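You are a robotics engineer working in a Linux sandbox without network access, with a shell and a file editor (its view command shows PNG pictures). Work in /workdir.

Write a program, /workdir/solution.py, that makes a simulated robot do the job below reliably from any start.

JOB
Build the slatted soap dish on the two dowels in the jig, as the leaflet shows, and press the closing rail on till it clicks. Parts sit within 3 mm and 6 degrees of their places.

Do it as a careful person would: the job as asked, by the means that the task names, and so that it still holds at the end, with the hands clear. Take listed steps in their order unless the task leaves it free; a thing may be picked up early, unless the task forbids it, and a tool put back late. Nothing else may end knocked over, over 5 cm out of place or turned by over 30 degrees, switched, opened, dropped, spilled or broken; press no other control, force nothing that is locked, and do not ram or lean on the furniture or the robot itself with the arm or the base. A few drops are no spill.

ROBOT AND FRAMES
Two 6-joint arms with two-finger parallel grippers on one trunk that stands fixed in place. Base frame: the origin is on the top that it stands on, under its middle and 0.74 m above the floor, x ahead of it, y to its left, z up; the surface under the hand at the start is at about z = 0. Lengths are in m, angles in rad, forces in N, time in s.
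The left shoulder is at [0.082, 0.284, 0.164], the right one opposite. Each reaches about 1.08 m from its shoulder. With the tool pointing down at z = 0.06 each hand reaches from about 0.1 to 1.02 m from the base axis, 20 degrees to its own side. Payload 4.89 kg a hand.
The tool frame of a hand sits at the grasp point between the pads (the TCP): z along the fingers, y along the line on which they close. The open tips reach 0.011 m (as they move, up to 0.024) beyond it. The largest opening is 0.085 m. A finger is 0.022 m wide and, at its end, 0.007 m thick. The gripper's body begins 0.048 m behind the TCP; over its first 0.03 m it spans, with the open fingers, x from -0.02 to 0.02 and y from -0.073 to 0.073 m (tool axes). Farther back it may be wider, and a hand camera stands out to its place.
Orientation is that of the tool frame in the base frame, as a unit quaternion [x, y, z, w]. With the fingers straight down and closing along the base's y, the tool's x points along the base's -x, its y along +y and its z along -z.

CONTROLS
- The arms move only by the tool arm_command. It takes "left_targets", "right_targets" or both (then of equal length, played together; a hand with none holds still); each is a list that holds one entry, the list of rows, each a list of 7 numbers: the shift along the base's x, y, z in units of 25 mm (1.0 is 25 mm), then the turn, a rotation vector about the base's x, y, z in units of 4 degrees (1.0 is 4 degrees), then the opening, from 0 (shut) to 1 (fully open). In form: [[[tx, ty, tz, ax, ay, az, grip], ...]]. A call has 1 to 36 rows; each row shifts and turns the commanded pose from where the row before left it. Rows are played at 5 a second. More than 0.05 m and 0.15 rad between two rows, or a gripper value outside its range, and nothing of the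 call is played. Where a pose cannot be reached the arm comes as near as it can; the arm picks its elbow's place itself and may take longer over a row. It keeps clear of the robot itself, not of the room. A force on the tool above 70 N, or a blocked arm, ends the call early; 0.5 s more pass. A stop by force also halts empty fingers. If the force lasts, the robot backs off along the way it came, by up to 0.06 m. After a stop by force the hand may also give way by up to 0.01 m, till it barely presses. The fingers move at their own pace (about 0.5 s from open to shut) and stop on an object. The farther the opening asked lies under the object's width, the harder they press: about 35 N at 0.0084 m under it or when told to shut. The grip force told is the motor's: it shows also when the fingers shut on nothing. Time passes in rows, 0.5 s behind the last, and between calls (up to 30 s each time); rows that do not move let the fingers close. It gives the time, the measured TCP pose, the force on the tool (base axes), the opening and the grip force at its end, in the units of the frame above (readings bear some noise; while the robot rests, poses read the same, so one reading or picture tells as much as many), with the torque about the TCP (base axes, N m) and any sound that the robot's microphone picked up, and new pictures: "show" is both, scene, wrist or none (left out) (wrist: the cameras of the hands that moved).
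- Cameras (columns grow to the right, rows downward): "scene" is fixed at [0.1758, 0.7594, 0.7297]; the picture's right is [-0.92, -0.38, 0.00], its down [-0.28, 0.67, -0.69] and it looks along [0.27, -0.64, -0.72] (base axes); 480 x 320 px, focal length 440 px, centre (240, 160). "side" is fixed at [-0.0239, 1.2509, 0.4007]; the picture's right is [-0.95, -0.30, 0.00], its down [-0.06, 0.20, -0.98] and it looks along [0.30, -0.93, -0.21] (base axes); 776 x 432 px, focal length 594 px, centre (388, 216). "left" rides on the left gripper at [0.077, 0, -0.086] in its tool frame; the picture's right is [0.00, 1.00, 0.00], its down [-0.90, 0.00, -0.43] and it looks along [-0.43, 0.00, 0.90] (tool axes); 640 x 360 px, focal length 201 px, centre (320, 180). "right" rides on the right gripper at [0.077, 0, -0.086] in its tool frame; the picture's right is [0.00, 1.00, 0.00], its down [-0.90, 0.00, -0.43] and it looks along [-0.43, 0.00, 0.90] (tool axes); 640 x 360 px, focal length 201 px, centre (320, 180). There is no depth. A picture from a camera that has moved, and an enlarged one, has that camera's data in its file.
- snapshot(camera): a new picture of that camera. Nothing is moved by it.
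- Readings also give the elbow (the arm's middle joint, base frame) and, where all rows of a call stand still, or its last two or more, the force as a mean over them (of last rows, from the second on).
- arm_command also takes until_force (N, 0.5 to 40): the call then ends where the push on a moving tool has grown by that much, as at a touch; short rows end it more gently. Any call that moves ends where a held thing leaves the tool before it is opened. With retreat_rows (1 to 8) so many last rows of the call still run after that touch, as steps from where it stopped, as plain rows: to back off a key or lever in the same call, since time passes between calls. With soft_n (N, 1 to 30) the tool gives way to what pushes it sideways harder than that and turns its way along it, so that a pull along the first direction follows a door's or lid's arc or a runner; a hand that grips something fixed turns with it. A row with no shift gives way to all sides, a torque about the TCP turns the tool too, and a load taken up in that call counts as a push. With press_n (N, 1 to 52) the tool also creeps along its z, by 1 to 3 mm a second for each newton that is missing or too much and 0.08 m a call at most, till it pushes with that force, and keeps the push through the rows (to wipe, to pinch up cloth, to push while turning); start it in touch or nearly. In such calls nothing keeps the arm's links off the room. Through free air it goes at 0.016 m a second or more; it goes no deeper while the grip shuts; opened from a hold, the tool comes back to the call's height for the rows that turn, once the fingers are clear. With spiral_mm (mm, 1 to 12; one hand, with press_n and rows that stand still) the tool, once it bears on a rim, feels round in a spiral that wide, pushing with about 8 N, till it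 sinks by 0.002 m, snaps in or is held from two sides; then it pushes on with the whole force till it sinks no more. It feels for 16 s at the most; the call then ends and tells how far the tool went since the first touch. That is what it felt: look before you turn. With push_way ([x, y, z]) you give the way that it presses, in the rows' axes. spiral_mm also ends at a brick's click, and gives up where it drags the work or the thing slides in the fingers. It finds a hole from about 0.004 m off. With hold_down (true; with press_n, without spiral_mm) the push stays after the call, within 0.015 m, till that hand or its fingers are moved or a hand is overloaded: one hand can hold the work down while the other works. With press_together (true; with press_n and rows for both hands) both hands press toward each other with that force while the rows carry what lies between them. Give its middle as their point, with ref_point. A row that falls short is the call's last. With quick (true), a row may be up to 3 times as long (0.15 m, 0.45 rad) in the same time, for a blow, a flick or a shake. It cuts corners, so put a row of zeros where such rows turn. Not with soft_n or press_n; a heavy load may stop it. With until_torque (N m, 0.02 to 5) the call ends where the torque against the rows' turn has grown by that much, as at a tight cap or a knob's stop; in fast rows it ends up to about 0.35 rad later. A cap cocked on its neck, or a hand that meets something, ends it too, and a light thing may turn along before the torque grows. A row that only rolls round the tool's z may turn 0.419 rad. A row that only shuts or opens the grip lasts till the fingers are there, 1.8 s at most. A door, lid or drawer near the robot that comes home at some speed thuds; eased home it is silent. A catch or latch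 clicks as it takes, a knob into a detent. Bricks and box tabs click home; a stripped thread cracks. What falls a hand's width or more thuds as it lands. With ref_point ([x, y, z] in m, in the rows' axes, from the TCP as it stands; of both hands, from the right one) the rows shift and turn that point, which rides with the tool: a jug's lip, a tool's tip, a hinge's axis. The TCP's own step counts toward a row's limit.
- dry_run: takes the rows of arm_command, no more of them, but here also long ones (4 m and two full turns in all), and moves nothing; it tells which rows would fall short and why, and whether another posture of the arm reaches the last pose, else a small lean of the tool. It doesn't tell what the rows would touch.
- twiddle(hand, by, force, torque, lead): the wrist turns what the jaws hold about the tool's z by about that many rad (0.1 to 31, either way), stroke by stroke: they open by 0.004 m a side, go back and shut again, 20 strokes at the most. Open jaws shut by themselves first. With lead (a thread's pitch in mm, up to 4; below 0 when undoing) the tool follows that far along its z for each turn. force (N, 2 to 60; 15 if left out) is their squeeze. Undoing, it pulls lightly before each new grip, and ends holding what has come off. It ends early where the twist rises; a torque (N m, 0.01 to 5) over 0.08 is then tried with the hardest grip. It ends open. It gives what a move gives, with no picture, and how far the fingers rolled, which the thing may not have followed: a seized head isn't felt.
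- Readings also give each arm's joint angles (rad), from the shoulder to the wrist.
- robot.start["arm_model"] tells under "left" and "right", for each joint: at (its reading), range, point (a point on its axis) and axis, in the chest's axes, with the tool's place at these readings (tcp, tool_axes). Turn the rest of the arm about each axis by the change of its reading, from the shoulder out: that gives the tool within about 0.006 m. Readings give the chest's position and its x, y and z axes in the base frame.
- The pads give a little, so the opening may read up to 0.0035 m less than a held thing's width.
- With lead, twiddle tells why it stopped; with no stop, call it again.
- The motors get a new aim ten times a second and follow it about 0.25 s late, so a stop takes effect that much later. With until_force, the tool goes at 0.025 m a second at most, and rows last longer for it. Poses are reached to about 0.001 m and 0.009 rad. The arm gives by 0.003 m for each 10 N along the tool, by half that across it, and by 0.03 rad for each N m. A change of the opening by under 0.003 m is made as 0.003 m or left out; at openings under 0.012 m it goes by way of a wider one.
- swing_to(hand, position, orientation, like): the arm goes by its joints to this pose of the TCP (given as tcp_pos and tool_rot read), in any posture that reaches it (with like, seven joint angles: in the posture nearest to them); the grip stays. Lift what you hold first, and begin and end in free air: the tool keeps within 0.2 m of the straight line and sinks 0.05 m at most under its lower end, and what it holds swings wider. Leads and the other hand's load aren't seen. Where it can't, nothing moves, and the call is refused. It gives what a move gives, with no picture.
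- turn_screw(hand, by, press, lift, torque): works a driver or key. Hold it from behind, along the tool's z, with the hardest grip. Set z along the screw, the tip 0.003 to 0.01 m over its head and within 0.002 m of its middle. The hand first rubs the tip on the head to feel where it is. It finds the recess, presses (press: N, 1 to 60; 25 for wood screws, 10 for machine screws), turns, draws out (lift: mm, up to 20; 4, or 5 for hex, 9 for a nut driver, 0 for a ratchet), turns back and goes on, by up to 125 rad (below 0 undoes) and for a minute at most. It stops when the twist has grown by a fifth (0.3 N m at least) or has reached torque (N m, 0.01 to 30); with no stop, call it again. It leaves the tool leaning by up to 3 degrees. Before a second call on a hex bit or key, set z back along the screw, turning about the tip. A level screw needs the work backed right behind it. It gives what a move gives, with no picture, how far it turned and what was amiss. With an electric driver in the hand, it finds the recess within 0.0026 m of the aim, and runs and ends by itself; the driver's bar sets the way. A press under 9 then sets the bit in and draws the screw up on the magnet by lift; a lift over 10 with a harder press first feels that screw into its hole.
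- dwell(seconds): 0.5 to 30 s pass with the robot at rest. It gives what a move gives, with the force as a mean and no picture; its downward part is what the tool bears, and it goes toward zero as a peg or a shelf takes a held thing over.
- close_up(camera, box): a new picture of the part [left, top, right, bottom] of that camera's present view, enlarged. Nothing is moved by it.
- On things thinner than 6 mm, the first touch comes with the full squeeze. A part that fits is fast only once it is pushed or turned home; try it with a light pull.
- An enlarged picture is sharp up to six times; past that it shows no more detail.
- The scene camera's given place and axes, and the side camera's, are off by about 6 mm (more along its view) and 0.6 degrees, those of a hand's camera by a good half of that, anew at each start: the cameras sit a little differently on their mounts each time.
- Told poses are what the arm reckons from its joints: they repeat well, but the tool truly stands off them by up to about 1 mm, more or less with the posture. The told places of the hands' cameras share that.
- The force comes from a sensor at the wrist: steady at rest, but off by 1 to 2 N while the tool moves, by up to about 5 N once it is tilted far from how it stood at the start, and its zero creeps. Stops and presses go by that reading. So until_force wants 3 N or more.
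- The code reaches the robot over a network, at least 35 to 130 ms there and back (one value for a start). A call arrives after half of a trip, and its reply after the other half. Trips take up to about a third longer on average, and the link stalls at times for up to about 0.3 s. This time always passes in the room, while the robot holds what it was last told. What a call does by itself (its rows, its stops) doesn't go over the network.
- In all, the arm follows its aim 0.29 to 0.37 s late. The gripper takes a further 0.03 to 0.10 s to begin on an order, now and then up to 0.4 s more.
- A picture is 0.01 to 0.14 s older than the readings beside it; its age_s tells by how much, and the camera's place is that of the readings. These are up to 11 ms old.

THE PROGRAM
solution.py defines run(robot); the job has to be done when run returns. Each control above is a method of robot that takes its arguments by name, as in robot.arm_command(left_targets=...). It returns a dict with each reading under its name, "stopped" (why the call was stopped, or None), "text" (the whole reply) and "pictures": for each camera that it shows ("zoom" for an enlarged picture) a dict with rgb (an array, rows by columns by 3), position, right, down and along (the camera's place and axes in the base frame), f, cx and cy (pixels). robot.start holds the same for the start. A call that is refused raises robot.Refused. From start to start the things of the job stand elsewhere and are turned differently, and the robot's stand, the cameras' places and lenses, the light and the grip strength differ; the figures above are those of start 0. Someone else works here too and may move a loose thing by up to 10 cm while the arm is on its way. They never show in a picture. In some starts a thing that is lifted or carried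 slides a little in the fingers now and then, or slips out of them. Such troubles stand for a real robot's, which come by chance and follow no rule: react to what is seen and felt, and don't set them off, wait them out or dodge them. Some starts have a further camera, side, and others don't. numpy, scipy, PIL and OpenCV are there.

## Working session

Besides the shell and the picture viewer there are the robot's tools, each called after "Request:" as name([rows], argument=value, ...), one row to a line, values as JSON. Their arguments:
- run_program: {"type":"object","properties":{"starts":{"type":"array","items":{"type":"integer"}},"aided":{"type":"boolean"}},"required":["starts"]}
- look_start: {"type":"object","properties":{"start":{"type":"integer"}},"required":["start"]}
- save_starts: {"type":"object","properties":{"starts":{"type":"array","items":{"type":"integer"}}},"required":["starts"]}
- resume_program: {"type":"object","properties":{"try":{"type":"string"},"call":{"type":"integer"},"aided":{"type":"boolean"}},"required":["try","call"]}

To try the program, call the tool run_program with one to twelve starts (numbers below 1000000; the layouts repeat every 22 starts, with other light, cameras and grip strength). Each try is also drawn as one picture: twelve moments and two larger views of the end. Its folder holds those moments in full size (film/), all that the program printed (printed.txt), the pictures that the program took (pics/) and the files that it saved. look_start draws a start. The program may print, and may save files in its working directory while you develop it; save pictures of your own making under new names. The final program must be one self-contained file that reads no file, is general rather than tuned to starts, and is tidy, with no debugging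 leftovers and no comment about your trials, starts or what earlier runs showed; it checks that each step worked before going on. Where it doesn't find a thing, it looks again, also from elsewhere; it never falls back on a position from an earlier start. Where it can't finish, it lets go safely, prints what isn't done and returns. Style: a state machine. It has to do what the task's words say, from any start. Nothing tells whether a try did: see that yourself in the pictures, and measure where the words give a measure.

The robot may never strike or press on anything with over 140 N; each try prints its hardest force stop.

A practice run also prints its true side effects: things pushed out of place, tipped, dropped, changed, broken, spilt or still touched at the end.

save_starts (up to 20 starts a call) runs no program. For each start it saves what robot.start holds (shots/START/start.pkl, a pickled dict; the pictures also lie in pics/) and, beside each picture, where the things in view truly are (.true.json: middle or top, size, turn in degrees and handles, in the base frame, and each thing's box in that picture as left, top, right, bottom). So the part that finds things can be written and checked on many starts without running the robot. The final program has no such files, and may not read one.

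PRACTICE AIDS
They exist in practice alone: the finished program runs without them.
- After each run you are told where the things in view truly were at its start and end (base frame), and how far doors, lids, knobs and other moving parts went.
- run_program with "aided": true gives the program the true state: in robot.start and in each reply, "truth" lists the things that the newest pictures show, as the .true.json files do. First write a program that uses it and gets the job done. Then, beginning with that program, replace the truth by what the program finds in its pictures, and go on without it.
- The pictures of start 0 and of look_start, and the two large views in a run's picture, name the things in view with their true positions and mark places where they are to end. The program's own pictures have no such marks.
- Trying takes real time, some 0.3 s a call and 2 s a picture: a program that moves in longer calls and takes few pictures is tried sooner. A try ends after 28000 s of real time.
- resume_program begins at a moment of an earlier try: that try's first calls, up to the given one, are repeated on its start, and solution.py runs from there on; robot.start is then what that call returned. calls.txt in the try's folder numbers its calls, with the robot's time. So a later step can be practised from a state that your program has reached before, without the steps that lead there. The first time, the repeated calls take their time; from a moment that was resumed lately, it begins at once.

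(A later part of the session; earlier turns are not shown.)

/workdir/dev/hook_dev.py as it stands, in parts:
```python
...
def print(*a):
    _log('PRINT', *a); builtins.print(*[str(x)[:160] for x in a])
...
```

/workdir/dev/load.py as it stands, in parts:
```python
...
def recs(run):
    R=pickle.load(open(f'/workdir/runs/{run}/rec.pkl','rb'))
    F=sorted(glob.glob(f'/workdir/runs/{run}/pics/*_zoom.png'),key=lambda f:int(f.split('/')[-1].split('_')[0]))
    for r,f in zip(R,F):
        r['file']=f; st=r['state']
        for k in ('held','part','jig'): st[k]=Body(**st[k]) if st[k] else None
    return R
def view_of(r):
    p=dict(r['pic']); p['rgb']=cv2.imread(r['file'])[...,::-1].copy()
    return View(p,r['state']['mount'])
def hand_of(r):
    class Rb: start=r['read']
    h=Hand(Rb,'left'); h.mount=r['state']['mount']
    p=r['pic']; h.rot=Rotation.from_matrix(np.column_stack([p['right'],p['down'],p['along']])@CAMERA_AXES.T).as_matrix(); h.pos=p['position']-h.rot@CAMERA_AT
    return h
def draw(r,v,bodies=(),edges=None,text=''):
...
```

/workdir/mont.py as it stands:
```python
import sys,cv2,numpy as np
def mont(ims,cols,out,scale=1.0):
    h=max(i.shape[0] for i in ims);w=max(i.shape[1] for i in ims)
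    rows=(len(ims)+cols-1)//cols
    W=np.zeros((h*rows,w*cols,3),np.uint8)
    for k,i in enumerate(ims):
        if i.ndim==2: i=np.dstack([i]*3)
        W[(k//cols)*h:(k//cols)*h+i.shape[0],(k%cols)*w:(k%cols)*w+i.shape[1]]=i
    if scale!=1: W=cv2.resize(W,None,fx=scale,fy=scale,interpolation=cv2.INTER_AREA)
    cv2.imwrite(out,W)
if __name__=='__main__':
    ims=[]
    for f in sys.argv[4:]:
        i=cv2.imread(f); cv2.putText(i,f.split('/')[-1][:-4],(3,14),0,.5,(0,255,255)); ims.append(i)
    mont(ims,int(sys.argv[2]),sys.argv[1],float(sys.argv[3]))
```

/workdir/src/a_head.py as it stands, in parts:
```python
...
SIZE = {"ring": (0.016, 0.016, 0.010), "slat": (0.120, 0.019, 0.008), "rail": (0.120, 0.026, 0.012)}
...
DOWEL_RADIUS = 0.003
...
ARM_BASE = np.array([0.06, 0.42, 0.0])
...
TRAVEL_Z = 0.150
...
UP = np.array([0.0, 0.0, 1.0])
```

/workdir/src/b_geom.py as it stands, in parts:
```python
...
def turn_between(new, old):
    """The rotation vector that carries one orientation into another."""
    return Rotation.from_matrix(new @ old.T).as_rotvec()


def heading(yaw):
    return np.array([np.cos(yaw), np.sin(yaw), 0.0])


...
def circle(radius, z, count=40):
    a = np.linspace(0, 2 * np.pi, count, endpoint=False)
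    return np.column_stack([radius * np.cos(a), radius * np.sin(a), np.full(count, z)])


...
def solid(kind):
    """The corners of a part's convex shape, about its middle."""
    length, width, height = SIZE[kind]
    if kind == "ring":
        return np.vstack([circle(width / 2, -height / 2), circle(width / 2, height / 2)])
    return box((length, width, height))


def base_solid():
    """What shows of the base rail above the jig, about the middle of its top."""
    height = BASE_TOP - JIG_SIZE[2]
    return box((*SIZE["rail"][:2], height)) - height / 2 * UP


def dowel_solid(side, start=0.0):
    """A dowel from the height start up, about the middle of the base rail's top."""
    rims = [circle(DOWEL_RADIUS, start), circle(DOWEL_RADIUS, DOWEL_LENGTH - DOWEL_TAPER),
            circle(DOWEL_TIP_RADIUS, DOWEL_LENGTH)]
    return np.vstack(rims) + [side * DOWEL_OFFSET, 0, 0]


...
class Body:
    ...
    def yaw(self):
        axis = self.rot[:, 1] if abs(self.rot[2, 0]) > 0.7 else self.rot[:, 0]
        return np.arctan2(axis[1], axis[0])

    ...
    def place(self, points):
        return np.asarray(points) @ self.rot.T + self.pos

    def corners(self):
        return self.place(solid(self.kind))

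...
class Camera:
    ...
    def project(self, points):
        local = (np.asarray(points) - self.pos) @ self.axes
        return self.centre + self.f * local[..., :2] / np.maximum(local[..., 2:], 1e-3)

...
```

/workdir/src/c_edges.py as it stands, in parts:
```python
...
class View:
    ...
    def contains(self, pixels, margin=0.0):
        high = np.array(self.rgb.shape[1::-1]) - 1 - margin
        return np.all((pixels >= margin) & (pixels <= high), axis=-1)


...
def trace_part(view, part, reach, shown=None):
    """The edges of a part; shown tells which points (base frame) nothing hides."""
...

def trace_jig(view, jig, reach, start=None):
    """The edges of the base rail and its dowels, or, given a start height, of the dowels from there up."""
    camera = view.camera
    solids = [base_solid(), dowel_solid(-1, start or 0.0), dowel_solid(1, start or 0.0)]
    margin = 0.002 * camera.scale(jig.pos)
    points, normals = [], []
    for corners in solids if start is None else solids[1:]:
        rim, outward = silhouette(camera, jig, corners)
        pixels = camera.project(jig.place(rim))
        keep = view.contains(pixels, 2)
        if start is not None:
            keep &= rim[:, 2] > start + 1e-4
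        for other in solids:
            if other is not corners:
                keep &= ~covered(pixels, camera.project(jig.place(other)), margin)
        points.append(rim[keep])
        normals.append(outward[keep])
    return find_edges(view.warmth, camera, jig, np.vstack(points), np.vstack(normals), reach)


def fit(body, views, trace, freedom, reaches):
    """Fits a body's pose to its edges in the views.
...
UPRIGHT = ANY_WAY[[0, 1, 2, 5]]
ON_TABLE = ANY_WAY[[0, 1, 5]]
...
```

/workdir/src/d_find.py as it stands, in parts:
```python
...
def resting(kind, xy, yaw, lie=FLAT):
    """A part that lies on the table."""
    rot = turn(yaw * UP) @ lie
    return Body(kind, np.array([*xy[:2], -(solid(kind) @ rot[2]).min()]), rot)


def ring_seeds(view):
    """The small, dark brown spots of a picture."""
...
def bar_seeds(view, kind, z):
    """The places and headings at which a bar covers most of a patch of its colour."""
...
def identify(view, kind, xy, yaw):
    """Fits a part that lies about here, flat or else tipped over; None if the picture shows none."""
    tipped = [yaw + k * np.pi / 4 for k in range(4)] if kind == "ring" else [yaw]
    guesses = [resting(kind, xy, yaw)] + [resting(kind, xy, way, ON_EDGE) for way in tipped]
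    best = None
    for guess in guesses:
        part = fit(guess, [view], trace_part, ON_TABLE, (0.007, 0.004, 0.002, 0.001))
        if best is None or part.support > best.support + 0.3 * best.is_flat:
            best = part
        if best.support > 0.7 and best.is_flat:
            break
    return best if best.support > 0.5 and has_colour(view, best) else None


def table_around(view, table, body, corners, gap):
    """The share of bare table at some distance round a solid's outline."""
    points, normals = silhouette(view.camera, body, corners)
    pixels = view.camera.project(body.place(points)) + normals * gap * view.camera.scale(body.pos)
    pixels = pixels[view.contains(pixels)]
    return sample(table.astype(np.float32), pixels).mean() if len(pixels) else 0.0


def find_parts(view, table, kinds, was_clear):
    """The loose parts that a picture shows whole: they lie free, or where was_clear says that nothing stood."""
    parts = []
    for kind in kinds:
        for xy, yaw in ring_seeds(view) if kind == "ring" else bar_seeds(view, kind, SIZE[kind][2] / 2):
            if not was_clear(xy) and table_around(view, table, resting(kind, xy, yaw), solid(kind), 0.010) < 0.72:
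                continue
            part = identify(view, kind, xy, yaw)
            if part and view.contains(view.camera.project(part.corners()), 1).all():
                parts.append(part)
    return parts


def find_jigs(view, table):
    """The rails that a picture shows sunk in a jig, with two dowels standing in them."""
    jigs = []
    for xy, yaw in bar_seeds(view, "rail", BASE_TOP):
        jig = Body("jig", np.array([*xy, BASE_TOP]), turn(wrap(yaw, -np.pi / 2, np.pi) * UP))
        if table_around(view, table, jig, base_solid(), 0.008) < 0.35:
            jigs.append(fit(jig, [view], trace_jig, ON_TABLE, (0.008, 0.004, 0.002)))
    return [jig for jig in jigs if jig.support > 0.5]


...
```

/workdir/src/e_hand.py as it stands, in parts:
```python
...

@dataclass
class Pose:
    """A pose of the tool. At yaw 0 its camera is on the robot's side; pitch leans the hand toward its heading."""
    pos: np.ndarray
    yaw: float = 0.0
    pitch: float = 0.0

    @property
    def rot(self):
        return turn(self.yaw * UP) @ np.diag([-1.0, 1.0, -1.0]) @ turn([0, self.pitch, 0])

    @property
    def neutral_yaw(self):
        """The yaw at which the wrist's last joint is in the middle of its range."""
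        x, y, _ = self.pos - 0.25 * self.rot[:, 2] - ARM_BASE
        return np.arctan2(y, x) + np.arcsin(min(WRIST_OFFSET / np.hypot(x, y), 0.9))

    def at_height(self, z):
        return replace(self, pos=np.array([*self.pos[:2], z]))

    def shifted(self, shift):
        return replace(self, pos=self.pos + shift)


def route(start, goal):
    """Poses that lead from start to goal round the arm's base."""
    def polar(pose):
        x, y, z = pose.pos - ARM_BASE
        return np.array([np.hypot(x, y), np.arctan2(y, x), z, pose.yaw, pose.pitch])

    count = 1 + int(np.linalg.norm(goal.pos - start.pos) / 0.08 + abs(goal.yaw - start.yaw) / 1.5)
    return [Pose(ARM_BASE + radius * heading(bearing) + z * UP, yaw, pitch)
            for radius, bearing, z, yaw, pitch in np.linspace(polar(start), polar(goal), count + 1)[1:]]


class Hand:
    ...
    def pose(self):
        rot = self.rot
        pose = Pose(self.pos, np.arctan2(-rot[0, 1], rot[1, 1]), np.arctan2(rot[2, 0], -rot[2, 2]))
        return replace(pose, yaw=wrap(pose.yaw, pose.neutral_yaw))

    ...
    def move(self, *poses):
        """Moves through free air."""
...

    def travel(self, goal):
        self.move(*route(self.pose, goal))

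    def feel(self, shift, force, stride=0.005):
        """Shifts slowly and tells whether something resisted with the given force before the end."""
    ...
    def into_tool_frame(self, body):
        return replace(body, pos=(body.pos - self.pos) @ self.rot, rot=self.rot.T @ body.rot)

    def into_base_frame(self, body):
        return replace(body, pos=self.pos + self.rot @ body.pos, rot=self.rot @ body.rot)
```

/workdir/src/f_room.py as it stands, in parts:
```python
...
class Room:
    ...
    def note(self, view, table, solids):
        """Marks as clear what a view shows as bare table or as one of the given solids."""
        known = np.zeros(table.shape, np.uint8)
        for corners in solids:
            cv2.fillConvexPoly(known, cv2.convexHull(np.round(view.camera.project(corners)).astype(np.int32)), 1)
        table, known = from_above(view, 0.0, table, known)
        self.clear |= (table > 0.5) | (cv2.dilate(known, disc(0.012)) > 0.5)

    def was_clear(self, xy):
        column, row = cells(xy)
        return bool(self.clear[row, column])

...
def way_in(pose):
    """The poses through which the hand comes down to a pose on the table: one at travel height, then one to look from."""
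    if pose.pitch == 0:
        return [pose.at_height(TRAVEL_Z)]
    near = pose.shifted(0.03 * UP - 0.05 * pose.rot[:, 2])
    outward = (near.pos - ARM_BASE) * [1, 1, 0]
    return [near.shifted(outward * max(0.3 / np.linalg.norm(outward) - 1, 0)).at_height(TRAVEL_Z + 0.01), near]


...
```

```bash
cd /workdir && cat > dev/t_ab.py <<'E'
exec(open('dev/load.py').read())
def see(r,held,freedom,reaches):
    v=view_of(r); h=hand_of(r); part=h.into_base_frame(held)
    def bp(points): return np.abs((points-h.pos)@h.rot[:,1]-held.pos[1])<0.0062
    f=fit(part,[v],lambda v,b,re:trace_part(v,b,re,bp if part.kind=='ring' else None),freedom,reaches)
    return h.into_tool_frame(f),v,f
ims=[]
for run in sys.argv[1:]:
    R=recs(run)
    for i,r in enumerate(R[:-1]):
        if r['state']['name']=='pick_up' and R[i+1]['state']['name']=='aim' and r['state']['part'].kind!='ring':
            h=hand_of(r); held=h.into_tool_frame(r['state']['part']); held.pos[1]=0
            out=[]
            for fr in (ON_TABLE,UPRIGHT):
                A,va,fa=see(r,held,fr,(.004,.002,.001,.0005)); B,vb,fb=see(R[i+1],A,fr,(.002,.001,.0005))
                out.append('A %s sup %.2f | B-A %s dyaw %.2f sup %.2f'%(A.pos*1e3,A.support,(B.pos-A.pos)*1e3,np.degrees(B.yaw-A.yaw),B.support))
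            print(run[-6:],i,held.kind,*out)
            if len(ims)<4 and np.abs(B.pos-A.pos).max()>.0005: ims+=[draw(r,va,[fa],trace_part(va,fa,.0005)),draw(R[i+1],vb,[fb],trace_part(vb,fb,.0005))]
mont(ims,2,'/tmp/m.png')
E
python3 dev/t_ab.py 013_start4 013_start1 013_start5 013_start6 012_start0 013_start2
```

```text
start4 21 slat A [-8.61  0.07 21.86] sup 0.81 | B-A [ 0.18 -0.    0.  ] dyaw 0.12 sup 0.71 A [-8.94  0.11 22.88] sup 0.91 | B-A [ 0.29 -0.02 -0.35] dyaw 0.11 sup 0.71
start4 31 slat A [ 0.19  0.16 21.56] sup 0.73 | B-A [ 0.85 -0.12  0.  ] dyaw 0.16 sup 0.65 A [-0.02  0.23 22.59] sup 0.83 | B-A [ 0.79 -0.21  0.51] dyaw 0.06 sup 0.72
start4 40 slat A [-0.08  0.12 21.73] sup 0.73 | B-A [ 0.35 -0.13  0.  ] dyaw -0.05 sup 0.81 A [-0.49  0.15 22.9 ] sup 0.82 | B-A [ 0.66 -0.17 -0.88] dyaw -0.04 sup 0.81
start4 50 slat A [ 0.16  0.04 22.57] sup 0.69 | B-A [ 0.53 -0.06  0.  ] dyaw 0.03 sup 0.83 A [-0.07  0.07 23.39] sup 0.73 | B-A [ 0.8  -0.08 -0.89] dyaw 0.02 sup 0.83
start4 68 slat A [ 0.13  0.23 21.69] sup 0.65 | B-A [ 0.48 -0.29  0.  ] dyaw -0.17 sup 0.86 A [-0.07  0.27 22.59] sup 0.74 | B-A [ 0.69 -0.32 -0.91] dyaw -0.18 sup 0.86
start4 71 slat A [ 0.65  0.35 22.16] sup 0.71 | B-A [ 0.33 -0.44  0.  ] dyaw -0.32 sup 0.87 A [ 0.47  0.38 22.95] sup 0.78 | B-A [ 0.49 -0.46 -0.75] dyaw -0.33 sup 0.85
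start4 74 slat A [ 0.4  -0.13 21.83] sup 0.80 | B-A [1.17 0.13 0.01] dyaw 359.75 sup 0.59 A [ 0.22 -0.14 22.62] sup 0.89 | B-A [0.83 0.12 1.69] dyaw 359.62 sup 0.88
start4 77 slat A [-0.08  0.32 21.9 ] sup 0.71 | B-A [ 0.38 -0.41  0.  ] dyaw 359.69 sup 0.84 A [-0.3   0.41 22.99] sup 0.75 | B-A [ 0.41 -0.49 -0.59] dyaw 359.63 sup 0.80
start4 80 slat A [ 0.06 -0.08 21.87] sup 0.79 | B-A [ 0.51  0.03 -0.  ] dyaw -0.03 sup 0.90 A [-0.15 -0.12 22.62] sup 0.84 | B-A [ 0.85  0.07 -1.04] dyaw -0.10 sup 0.88
start4 83 slat A [-0.25  0.34 22.21] sup 0.72 | B-A [ 0.3  -0.38  0.  ] dyaw -0.29 sup 0.89 A [-0.43  0.36 22.84] sup 0.75 | B-A [ 0.39 -0.41 -0.41] dyaw -0.29 sup 0.89
start4 87 slat A [-0.16  0.34 22.71] sup 0.73 | B-A [ 0.46 -0.43 -0.  ] dyaw -0.41 sup 0.85 A [-0.32  0.4  23.53] sup 0.76 | B-A [ 0.52 -0.49 -0.6 ] dyaw -0.44 sup 0.85
start4 90 slat A [ 0.6  -0.11 22.83] sup 0.81 | B-A [0.59 0.07 0.  ] dyaw -0.09 sup 0.77 A [ 0.72 -0.07 22.53] sup 0.80 | B-A [ 0.71  0.01 -0.8 ] dyaw -0.07 sup 0.88
start4 94 slat A [ 0.28 -0.13 21.6 ] sup 0.80 | B-A [ 0.41  0.06 -0.  ] dyaw 0.03 sup 0.88 A [ 0.11 -0.13 22.05] sup 0.84 | B-A [ 0.73  0.06 -0.83] dyaw -0.03 sup 0.89
start4 98 slat A [ 0.37 -0.06 21.75] sup 0.85 | B-A [ 0.37 -0.03  0.  ] dyaw -0.10 sup 0.79 A [ 0.2  -0.1  22.19] sup 0.86 | B-A [ 0.68  0.02 -0.84] dyaw -0.15 sup 0.87
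start1 21 slat A [ 0.41  0.28 21.88] sup 0.91 | B-A [ 0.17 -0.2  -0.  ] dyaw 0.11 sup 0.81 A [ 0.33  0.28 22.1 ] sup 0.93 | B-A [ 0.43 -0.19 -0.67] dyaw 0.12 sup 0.79
start1 30 slat A [-0.19 -0.04 21.37] sup 0.88 | B-A [0.37 0.09 0.  ] dyaw -0.05 sup 0.77 A [-0.38 -0.08 22.05] sup 0.91 | B-A [ 0.67  0.14 -0.85] dyaw -0.07 sup 0.78
start1 39 slat A [-0.06  0.27 21.99] sup 0.87 | B-A [ 0.1  -0.21 -0.  ] dyaw -0.13 sup 0.85 A [-0.23  0.25 22.38] sup 0.88 | B-A [ 0.47 -0.2  -0.83] dyaw -0.12 sup 0.87
start1 56 slat A [-0.2   0.16 22.18] sup 0.78 | B-A [ 0.36 -0.13 -0.  ] dyaw -0.07 sup 0.86 A [-0.35  0.19 22.66] sup 0.78 | B-A [ 0.66 -0.15 -0.96] dyaw -0.04 sup 0.85
start1 59 slat A [ 0.43  0.23 21.7 ] sup 0.86 | B-A [ 0.35 -0.21 -0.  ] dyaw -0.07 sup 0.86 A [ 0.29  0.22 22.14] sup 0.86 | B-A [ 0.62 -0.2  -0.95] dyaw -0.06 sup 0.90
start1 69 rail A [ 0.48  0.18 19.85] sup 0.94 | B-A [ 0.05 -0.17 -0.  ] dyaw -0.03 sup 0.86 A [ 0.3   0.23 20.25] sup 0.87 | B-A [ 0.39 -0.22 -0.94] dyaw 0.03 sup 0.86
start1 72 rail A [ 0.37  0.19 19.09] sup 0.90 | B-A [ 0.11 -0.15  0.  ] dyaw -0.01 sup 0.90 A [-0.98  0.19 20.33] sup 0.90 | B-A [ 1.62 -0.16 -1.69] dyaw 0.01 sup 0.88
start1 75 rail A [-0.68 -0.02 20.2 ] sup 0.94 | B-A [ 0.1   0.09 -0.  ] dyaw -0.10 sup 0.94 A [-0.74 -0.02 20.35] sup 0.89 | B-A [ 0.21  0.09 -0.28] dyaw -0.10 sup 0.88
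start5 21 slat A [ 0.51  0.02 21.49] sup 0.93 | B-A [ 0.05 -0.05 -0.  ] dyaw 0.06 sup 0.91 A [ 0.37  0.01 21.76] sup 0.92 | B-A [ 0.31 -0.05 -0.65] dyaw 0.07 sup 0.90
start5 31 slat A [ 0.15  0.1  22.08] sup 0.81 | B-A [ 0.18 -0.12  0.  ] dyaw -0.09 sup 0.87 A [ 0.08  0.1  22.2 ] sup 0.81 | B-A [ 0.37 -0.12 -0.53] dyaw -0.09 sup 0.88
start5 44 slat A [ 0.25  0.05 21.55] sup 0.92 | B-A [ 0.19 -0.08  0.  ] dyaw 0.09 sup 0.90 A [-0.2   0.05 22.43] sup 0.95 | B-A [ 0.73 -0.08 -1.18] dyaw 0.10 sup 0.90
start5 59 slat A [ 8.25 -0.02 21.79] sup 0.86 | B-A [ 0.07 -0.03  0.  ] dyaw 0.09 sup 0.95 A [ 8.16 -0.02 22.06] sup 0.85 | B-A [ 0.25 -0.03 -0.49] dyaw 0.10 sup 0.93
start5 69 rail A [ 8.74 -0.04 20.38] sup 0.89 | B-A [ 0.4  -0.11  0.  ] dyaw -0.02 sup 0.88 A [ 8.73 -0.04 20.4 ] sup 0.90 | B-A [ 0.58 -0.11 -0.88] dyaw -0.03 sup 0.94
start5 72 rail A [-0.2  -0.02 19.65] sup 0.91 | B-A [ 0.05 -0.1   0.  ] dyaw -0.07 sup 0.96 A [-0.16 -0.02 19.57] sup 0.91 | B-A [ 0.17 -0.09 -0.34] dyaw -0.08 sup 0.94
start6 28 slat A [-0.02 -0.02 21.96] sup 0.94 | B-A [0.25 0.11 0.  ] dyaw -0.15 sup 0.91 A [-0.18 -0.02 22.46] sup 0.94 | B-A [ 0.53  0.12 -0.85] dyaw 359.83 sup 0.92
start6 37 slat A [ 0.34  0.22 22.16] sup 0.91 | B-A [-0.02 -0.13  0.  ] dyaw -0.07 sup 0.91 A [ 0.21  0.22 22.41] sup 0.92 | B-A [ 0.16 -0.13 -0.37] dyaw -0.07 sup 0.91
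start6 47 slat A [ 0.21  0.22 21.71] sup 0.91 | B-A [ 0.24 -0.16  0.  ] dyaw 0.04 sup 0.92 A [-0.05  0.23 22.41] sup 0.92 | B-A [ 0.51 -0.17 -0.73] dyaw 0.04 sup 0.92
start6 57 slat A [ 0.03  0.24 21.82] sup 0.90 | B-A [ 0.27 -0.16 -0.  ] dyaw -0.09 sup 0.92 A [-0.11  0.24 22.46] sup 0.91 | B-A [ 0.37 -0.16 -0.57] dyaw -0.09 sup 0.91
start0 21 slat A [ 0.74  0.11 21.46] sup 0.83 | B-A [0.37 0.03 0.  ] dyaw -0.13 sup 0.88 A [ 0.5   0.13 22.47] sup 0.90 | B-A [ 0.46  0.02 -0.65] dyaw -0.12 sup 0.88
start0 30 slat A [-0.26  0.26 21.35] sup 0.83 | B-A [ 0.22 -0.16 -0.  ] dyaw -0.03 sup 0.87 A [-0.56  0.29 22.48] sup 0.92 | B-A [ 0.35 -0.19 -0.68] dyaw -0.03 sup 0.86
start0 39 slat A [ 0.55  0.3  21.73] sup 0.77 | B-A [ 0.11 -0.23  0.  ] dyaw -0.04 sup 0.84 A [ 0.28  0.33 22.85] sup 0.82 | B-A [ 0.18 -0.23 -0.37] dyaw -0.05 sup 0.86
start0 49 slat A [ 0.05  0.24 21.44] sup 0.75 | B-A [ 0.5  -0.19 -0.  ] dyaw -0.06 sup 0.85 A [-0.22  0.31 22.63] sup 0.83 | B-A [ 0.61 -0.26 -0.82] dyaw -0.10 sup 0.84
start0 58 rail A [-9.    0.23 19.97] sup 0.92 | B-A [ 0.27 -0.13  0.  ] dyaw -0.02 sup 0.95 A [-9.3   0.23 20.78] sup 0.98 | B-A [ 0.46 -0.14 -0.59] dyaw -0.02 sup 0.94
start2 21 slat A [ 0.36  0.12 22.15] sup 0.77 | B-A [ 0.36  0.04 -0.  ] dyaw 0.10 sup 0.82 A [ 0.25 -0.01 22.91] sup 0.90 | B-A [ 0.33  0.15 -0.27] dyaw 0.12 sup 0.82
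start2 30 slat A [ 0.77  0.16 21.78] sup 0.87 | B-A [ 0.11 -0.01 -0.  ] dyaw 0.15 sup 0.85 A [ 0.48  0.13 22.81] sup 0.93 | B-A [ 0.22 -0.01 -0.41] dyaw 0.16 sup 0.86
start2 40 slat A [ 0.68  0.12 21.85] sup 0.82 | B-A [ 0.29  0.   -0.  ] dyaw 0.03 sup 0.85 A [ 0.4   0.06 23.22] sup 0.90 | B-A [ 0.41  0.05 -0.87] dyaw 0.01 sup 0.85
start2 50 slat A [ 0.11  0.12 21.79] sup 0.77 | B-A [ 0.36 -0.01 -0.  ] dyaw 0.08 sup 0.85 A [-0.19  0.07 23.1 ] sup 0.85 | B-A [ 0.47  0.02 -0.7 ] dyaw 0.08 sup 0.84
start2 66 rail A [ 0.65  0.17 19.05] sup 0.91 | B-A [ 0.06 -0.11 -0.  ] dyaw -0.02 sup 0.73 A [ 0.45  0.14 19.7 ] sup 0.88 | B-A [ 0.13 -0.13 -0.21] dyaw -0.05 sup 0.88
```

View /tmp/m.png

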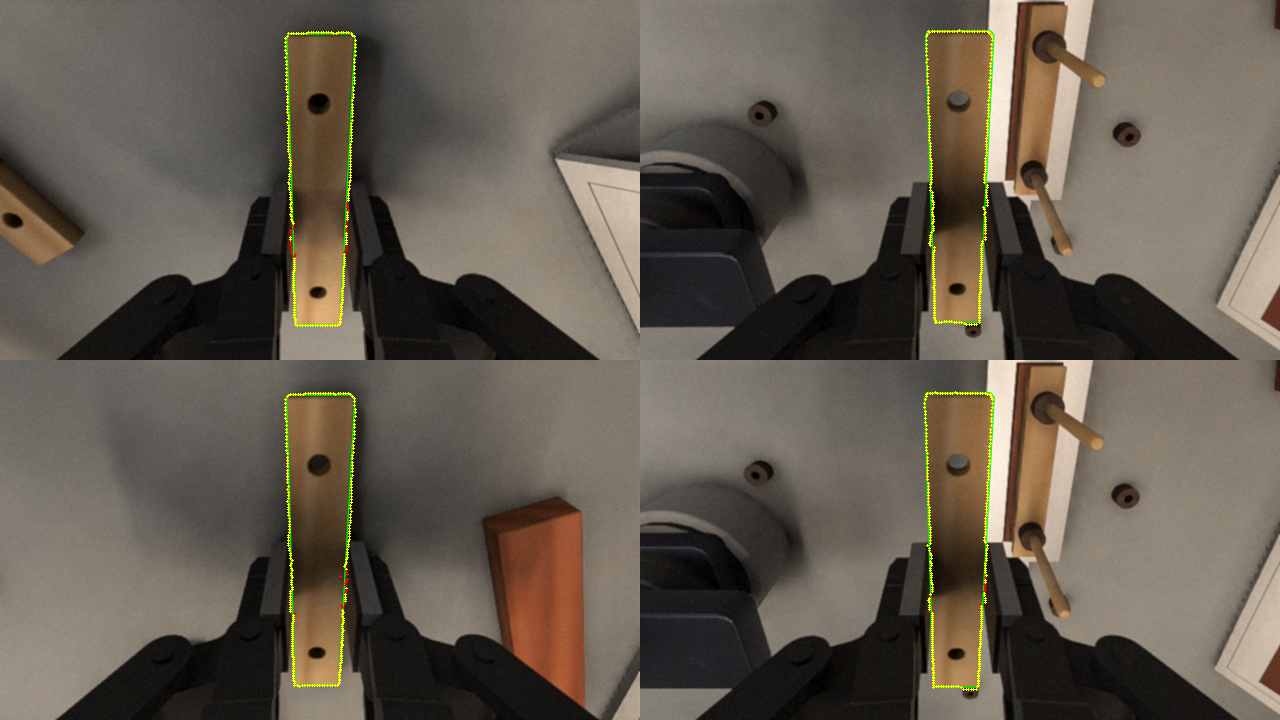

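```bash
cd /workdir && cat > dev/t_ab2.py <<'E'
exec(open('dev/t_ab.py').read().split('ims=[]')[0])
for run in sys.argv[1:]:
    R=recs(run); o=[]
    for i,r in enumerate(R):
        if r['state']['name']=='aim' and r['state']['held'].kind!='ring':
            h=hand_of(r); A=r['state']['held']
            fr=np.vstack([UPRIGHT,np.r_[0,0,0,h.rot[:,1]*.1]])
            B,v,f=see(r,A,fr,(.004,.002,.001,.0005)); C,_,_=see(r,A,UPRIGHT,(.004,.002,.001,.0005))
            print(run[-6:],i,A.kind,'B',B.pos*1e3,'tilt %.2f'%np.degrees(turn_between(B.rot,A.rot)[1]),'%.2f'%B.support,'| upright',C.pos*1e3,'%.2f'%C.support,'| A',A.pos*1e3)
E
python3 dev/t_ab2.py 013_start4 013_start1 013_start5 013_start2
```

```text
start4 22 slat B [-9.64  0.06 25.07] tilt -1.88 0.85 | upright [-8.58  0.09 22.34] 0.71 | A [-8.76  0.09 22.49]
start4 32 slat B [ 0.29 -0.01 25.12] tilt -1.64 0.82 | upright [ 0.78  0.03 23.04] 0.69 | A [ 0.23  0.15 21.42]
start4 41 slat B [-0.35  0.   24.04] tilt -1.61 0.81 | upright [ 0.17  0.   21.95] 0.74 | A [-0.12  0.12 22.36]
start4 51 slat B [ 0.24 -0.   24.4 ] tilt -1.35 0.84 | upright [ 0.72 -0.03 22.56] 0.85 | A [ 0.21  0.03 22.33]
start4 69 slat B [ 0.19 -0.01 23.35] tilt -1.30 0.84 | upright [ 0.64 -0.06 21.59] 0.86 | A [ 0.01  0.26 22.38]
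start4 72 slat B [ 0.59  0.   23.73] tilt -1.30 0.85 | upright [ 1.01 -0.09 22.02] 0.84 | A [ 0.58  0.36 22.62]
start4 75 slat B [ 0.64  0.   25.89] tilt -1.06 0.85 | upright [ 1.02 -0.03 24.43] 0.89 | A [ 0.3  -0.1  22.42]
start4 78 slat B [-0.27  0.01 23.94] tilt -1.19 0.83 | upright [ 0.11 -0.09 22.4 ] 0.81 | A [-0.18  0.42 22.78]
start4 81 slat B [ 0.24  0.   23.41] tilt -1.28 0.85 | upright [ 0.68 -0.05 21.68] 0.88 | A [-0.08 -0.08 22.48]
start4 84 slat B [-0.42 -0.01 23.86] tilt -1.11 0.87 | upright [-0.01 -0.06 22.35] 0.88 | A [-0.34  0.33 22.61]
start4 88 slat B [-0.22 -0.02 24.59] tilt -1.38 0.84 | upright [ 0.24 -0.1  22.78] 0.85 | A [-0.24  0.37 23.27]
start4 91 slat B [ 1.09 -0.02 23.06] tilt -0.93 0.83 | upright [ 1.41 -0.06 21.79] 0.88 | A [ 0.7  -0.07 22.58]
start4 95 slat B [ 0.38 -0.02 23.03] tilt -1.35 0.87 | upright [ 0.83 -0.07 21.23] 0.89 | A [ 0.14 -0.13 21.96]
start4 99 slat B [ 0.55 -0.06 22.55] tilt -0.80 0.81 | upright [ 0.87 -0.08 21.4 ] 0.87 | A [ 0.26 -0.06 22.11]
start1 22 slat B [ 0.9   0.07 20.81] tilt 0.47 0.79 | upright [ 0.77  0.09 21.4 ] 0.79 | A [ 0.39  0.28 21.95]
start1 31 slat B [ 0.24  0.06 21.46] tilt -0.35 0.79 | upright [ 0.33  0.06 21.02] 0.78 | A [-0.28 -0.07 21.73]
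start1 40 slat B [ 0.16  0.05 21.86] tilt -0.14 0.84 | upright [ 0.2   0.05 21.68] 0.85 | A [-0.17  0.25 22.33]
start1 57 slat B [ 0.04  0.06 22.79] tilt -0.72 0.88 | upright [ 0.28  0.04 21.82] 0.86 | A [-0.33  0.18 22.64]
start1 60 slat B [ 0.61  0.03 22.46] tilt -0.88 0.88 | upright [ 0.88  0.03 21.31] 0.89 | A [ 0.34  0.23 22.03]
start1 70 rail B [ 0.6  -0.   19.73] tilt -0.32 0.81 | upright [ 0.69  0.   19.31] 0.86 | A [ 0.35  0.2  20.14]
start1 73 rail B [ 0.55  0.02 19.03] tilt -0.33 0.84 | upright [ 0.63  0.04 18.63] 0.88 | A [-0.9   0.19 20.11]
start1 76 rail B [-0.67  0.04 20.69] tilt -0.58 0.89 | upright [-0.53  0.09 20.  ] 0.85 | A [-0.71 -0.03 20.24]
start5 22 slat B [ 0.65 -0.03 21.22] tilt -0.12 0.90 | upright [ 0.7  -0.03 21.03] 0.90 | A [ 0.44  0.01 21.61]
start5 32 slat B [ 0.67 -0.03 20.96] tilt 0.48 0.87 | upright [ 0.48 -0.02 21.59] 0.87 | A [ 0.12  0.09 22.09]
start5 45 slat B [ 0.51 -0.03 21.34] tilt -0.04 0.90 | upright [ 0.52 -0.03 21.28] 0.90 | A [ 0.09  0.05 22.13]
start5 60 slat B [ 8.62 -0.06 20.44] tilt 0.82 0.93 | upright [ 8.42 -0.05 21.53] 0.93 | A [ 8.19 -0.02 21.95]
start5 70 rail B [ 9.27 -0.15 19.8 ] tilt -0.25 0.94 | upright [ 9.31 -0.15 19.47] 0.94 | A [ 8.76 -0.04 20.31]
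start5 73 rail B [-0.14 -0.11 19.71] tilt -0.37 0.94 | upright [ 0.03 -0.11 19.15] 0.95 | A [-0.17 -0.01 19.56]
start2 22 slat B [ 0.76  0.15 21.99] tilt 0.57 0.81 | upright [ 0.54  0.14 22.8 ] 0.82 | A [ 0.3   0.02 22.8 ]
start2 31 slat B [ 0.73  0.13 22.31] tilt 0.13 0.86 | upright [ 0.68  0.13 22.49] 0.86 | A [ 0.66  0.13 22.51]
start2 41 slat B [ 0.78  0.1  22.44] tilt -0.09 0.85 | upright [ 0.81  0.11 22.32] 0.85 | A [ 0.66  0.11 21.94]
start2 51 slat B [ 0.17  0.09 22.79] tilt -0.26 0.84 | upright [ 0.28  0.09 22.42] 0.84 | A [ 0.04  0.11 22.1 ]
start2 67 rail B [ 0.41 -0.02 20.18] tilt -0.54 0.87 | upright [ 0.59  0.02 19.46] 0.88 | A [ 0.48  0.15 19.64]
```

```bash
cd /workdir && cp -r src src_v1 && python3 - <<'E'
import re
def sub(f,a,b,cnt=1):
    s=open(f).read(); assert a in s,(f,a); open(f,'w').write(s.replace(a,b,cnt))
sub('src/b_geom.py','''        axis = self.rot[:, 1] if abs(self.rot[2, 0]) > 0.7 else self.rot[:, 0]
        return''','''        """The heading of a bar, or of the hole of a ring that lies on its side."""
        axis = self.rot[:, 2 if self.kind == "ring" and not self.is_flat else 0]
        return''')
# jig tracing: no start height
sub('src/b_geom.py','''def dowel_solid(side, start=0.0):
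    """A dowel from the height start up, about the middle of the base rail's top."""
    rims = [circle(DOWEL_RADIUS, start),''','''def dowel_solid(side):
    """A dowel, about the middle of the base rail's top."""
    rims = [circle(DOWEL_RADIUS, 0.0),''')
sub('src/c_edges.py','''def trace_jig(view, jig, reach, start=None):
    """The edges of the base rail and its dowels, or, given a start height, of the dowels from there up."""
    camera = view.camera
    solids = [base_solid(), dowel_solid(-1, start or 0.0), dowel_solid(1, start or 0.0)]
''','''def trace_jig(view, jig, reach):
    """The edges of the base rail and its dowels."""
    camera = view.camera
    solids = [base_solid(), dowel_solid(-1), dowel_solid(1)]
''')
sub('src/c_edges.py','for corners in solids if start is None else solids[1:]:','for corners in solids:')
sub('src/c_edges.py','''        if start is not None:
            keep &= rim[:, 2] > start + 1e-4
''','')
sub('src/b_geom.py','''@dataclass
class Body:''','''def frame_corners():
    """The corners of the base rail and of both its dowels."""
    return np.vstack([base_solid(), dowel_solid(-1), dowel_solid(1)])


@dataclass
class Body:''')
# finding
sub('src/d_find.py','''    """The loose parts that a picture shows whole: they lie free, or where was_clear says that nothing stood."""
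    parts = []
    for kind in kinds:
        for xy, yaw in ring_seeds(view) if kind == "ring" else bar_seeds(view, kind, SIZE[kind][2] / 2):
            if not was_clear(xy) and table_around(view, table, resting(kind, xy, yaw), solid(kind), 0.010) < 0.72:
                continue
            part = identify(view, kind, xy, yaw)
            if part and view.contains(view.camera.project(part.corners()), 1).all():
                parts.append(part)
    return parts
''','''    """The loose parts that a picture shows whole, told by their outline and by the bare table round them."""
    parts = []
    for kind in SIZE:
        for xy, yaw in ring_seeds(view) if kind == "ring" else bar_seeds(view, kind, SIZE[kind][2] / 2):
            if table_around(view, table, resting(kind, xy, yaw), solid(kind), 0.010) < 0.3:
                continue
            part = identify(view, kind, xy, yaw)
            if part is None or not view.contains(view.camera.project(part.corners()), 1).all():
                continue
            evidence = part.support + table_around(view, table, part, solid(kind), 0.010)
            if evidence > (1.3 if was_clear(part.corners()) else 1.45 if part.is_flat else 1.7):
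                parts.append(part)
    return parts
''')
sub('src/d_find.py','def find_parts(view, table, kinds, was_clear):','def find_parts(view, table, was_clear):')
sub('src/d_find.py','''        if table_around(view, table, jig, base_solid(), 0.008) < 0.35:
            jigs.append(fit(jig, [view], trace_jig, ON_TABLE, (0.008, 0.004, 0.002)))
    return [jig for jig in jigs if jig.support > 0.5]
''','''        is_whole = view.contains(view.camera.project(jig.place(frame_corners()))).all()
        if is_whole and table_around(view, table, jig, base_solid(), 0.008) < 0.35:
            jigs.append(fit(jig, [view], trace_jig, ON_TABLE, (0.008, 0.004, 0.002)))
    return [jig for jig in jigs if jig.support > 0.5]


def most_borne_out(jigs):
    """Of the sightings of a jig, the one that most others agree with."""
    def agreement(jig):
        return jig.support + sum(other.support for other in jigs if np.linalg.norm(other.pos - jig.pos) < 0.012)

    return max(jigs, key=agreement, default=None)
''')
sub('src/d_find.py','''    tipped = [yaw + k * np.pi / 4 for k in range(4)] if kind == "ring" else [yaw]
''','''    tipped = yaw + np.arange(4 if kind == "ring" else 1) * np.pi / 4
''')
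# route
sub('src/e_hand.py','''    """Poses that lead from start to goal round the arm's base."""
    def polar(pose):
        x, y, z = pose.pos - ARM_BASE
        return np.array([np.hypot(x, y), np.arctan2(y, x), z, pose.yaw, pose.pitch])

    count = 1 + int(np.linalg.norm(goal.pos - start.pos) / 0.08 + abs(goal.yaw - start.yaw) / 1.5)
    return [Pose(ARM_BASE + radius * heading(bearing) + z * UP, yaw, pitch)
            for radius, bearing, z, yaw, pitch in np.linspace(polar(start), polar(goal), count + 1)[1:]]
''','''    """Poses that lead from start to goal, straight but for a bend round the arm's base."""
    count = 1 + int(np.linalg.norm(goal.pos - start.pos) / 0.06 + abs(goal.yaw - start.yaw) / 1.0)
    ends = [[*pose.pos, pose.yaw, pose.pitch, min(pose.radius, 0.3)] for pose in (start, goal)]
    return [Pose(np.array(pos), yaw, pitch).outside(radius) for *pos, yaw, pitch, radius in np.linspace(*ends, count + 1)[1:]]
''')
sub('src/e_hand.py','''    def at_height(self, z):''','''    @property
    def radius(self):
        return np.linalg.norm((self.pos - ARM_BASE)[:2])

    def outside(self, radius):
        """The nearest pose that is at least this far from the axis of the arm's base."""
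        return self.shifted((self.pos - ARM_BASE) * [1, 1, 0] * max(radius / self.radius - 1, 0))

    def at_height(self, z):''')
sub('src/e_hand.py','''    def travel(self, goal):
        self.move(*route(self.pose, goal))

''','')
sub('src/f_room.py','''    outward = (near.pos - ARM_BASE) * [1, 1, 0]
    return [near.shifted(outward * max(0.3 / np.linalg.norm(outward) - 1, 0)).at_height(TRAVEL_Z + 0.01), near]''','''    return [near.outside(0.3).at_height(TRAVEL_Z + 0.01), near]''')
E
cat src/f_room.py | sed -n 20,75p >/dev/null; grep -n "route\|travel" src/*.py
```

```text
src/e_hand.py:41:def route(start, goal):
src/f_room.py:110:    """The poses through which the hand comes down to a pose on the table: one at travel height, then one to look from."""
src/g_build.py:84:        """Goes back up to travel height the way the hand came down."""
src/g_build.py:126:            hand.travel(pose.shifted(SURVEY_SHIFTS[self.surveys]))
src/g_build.py:153:            hand.travel(pose.at_height(max(pose.pos[2], TRAVEL_Z)))
src/g_build.py:179:            if hand.can_reach([*route(start, gate), *way, grasp.pose]):
src/g_build.py:191:        hand.travel(gate)
src/g_build.py:251:            if is_within_range(pose) and hand.can_reach([*route(start, above), pose]):
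src/g_build.py:256:        hand.travel(above)
src/g_build.py:280:        hand.travel(self.seated_pose().shifted(aside).at_height(TRAVEL_Z))
```

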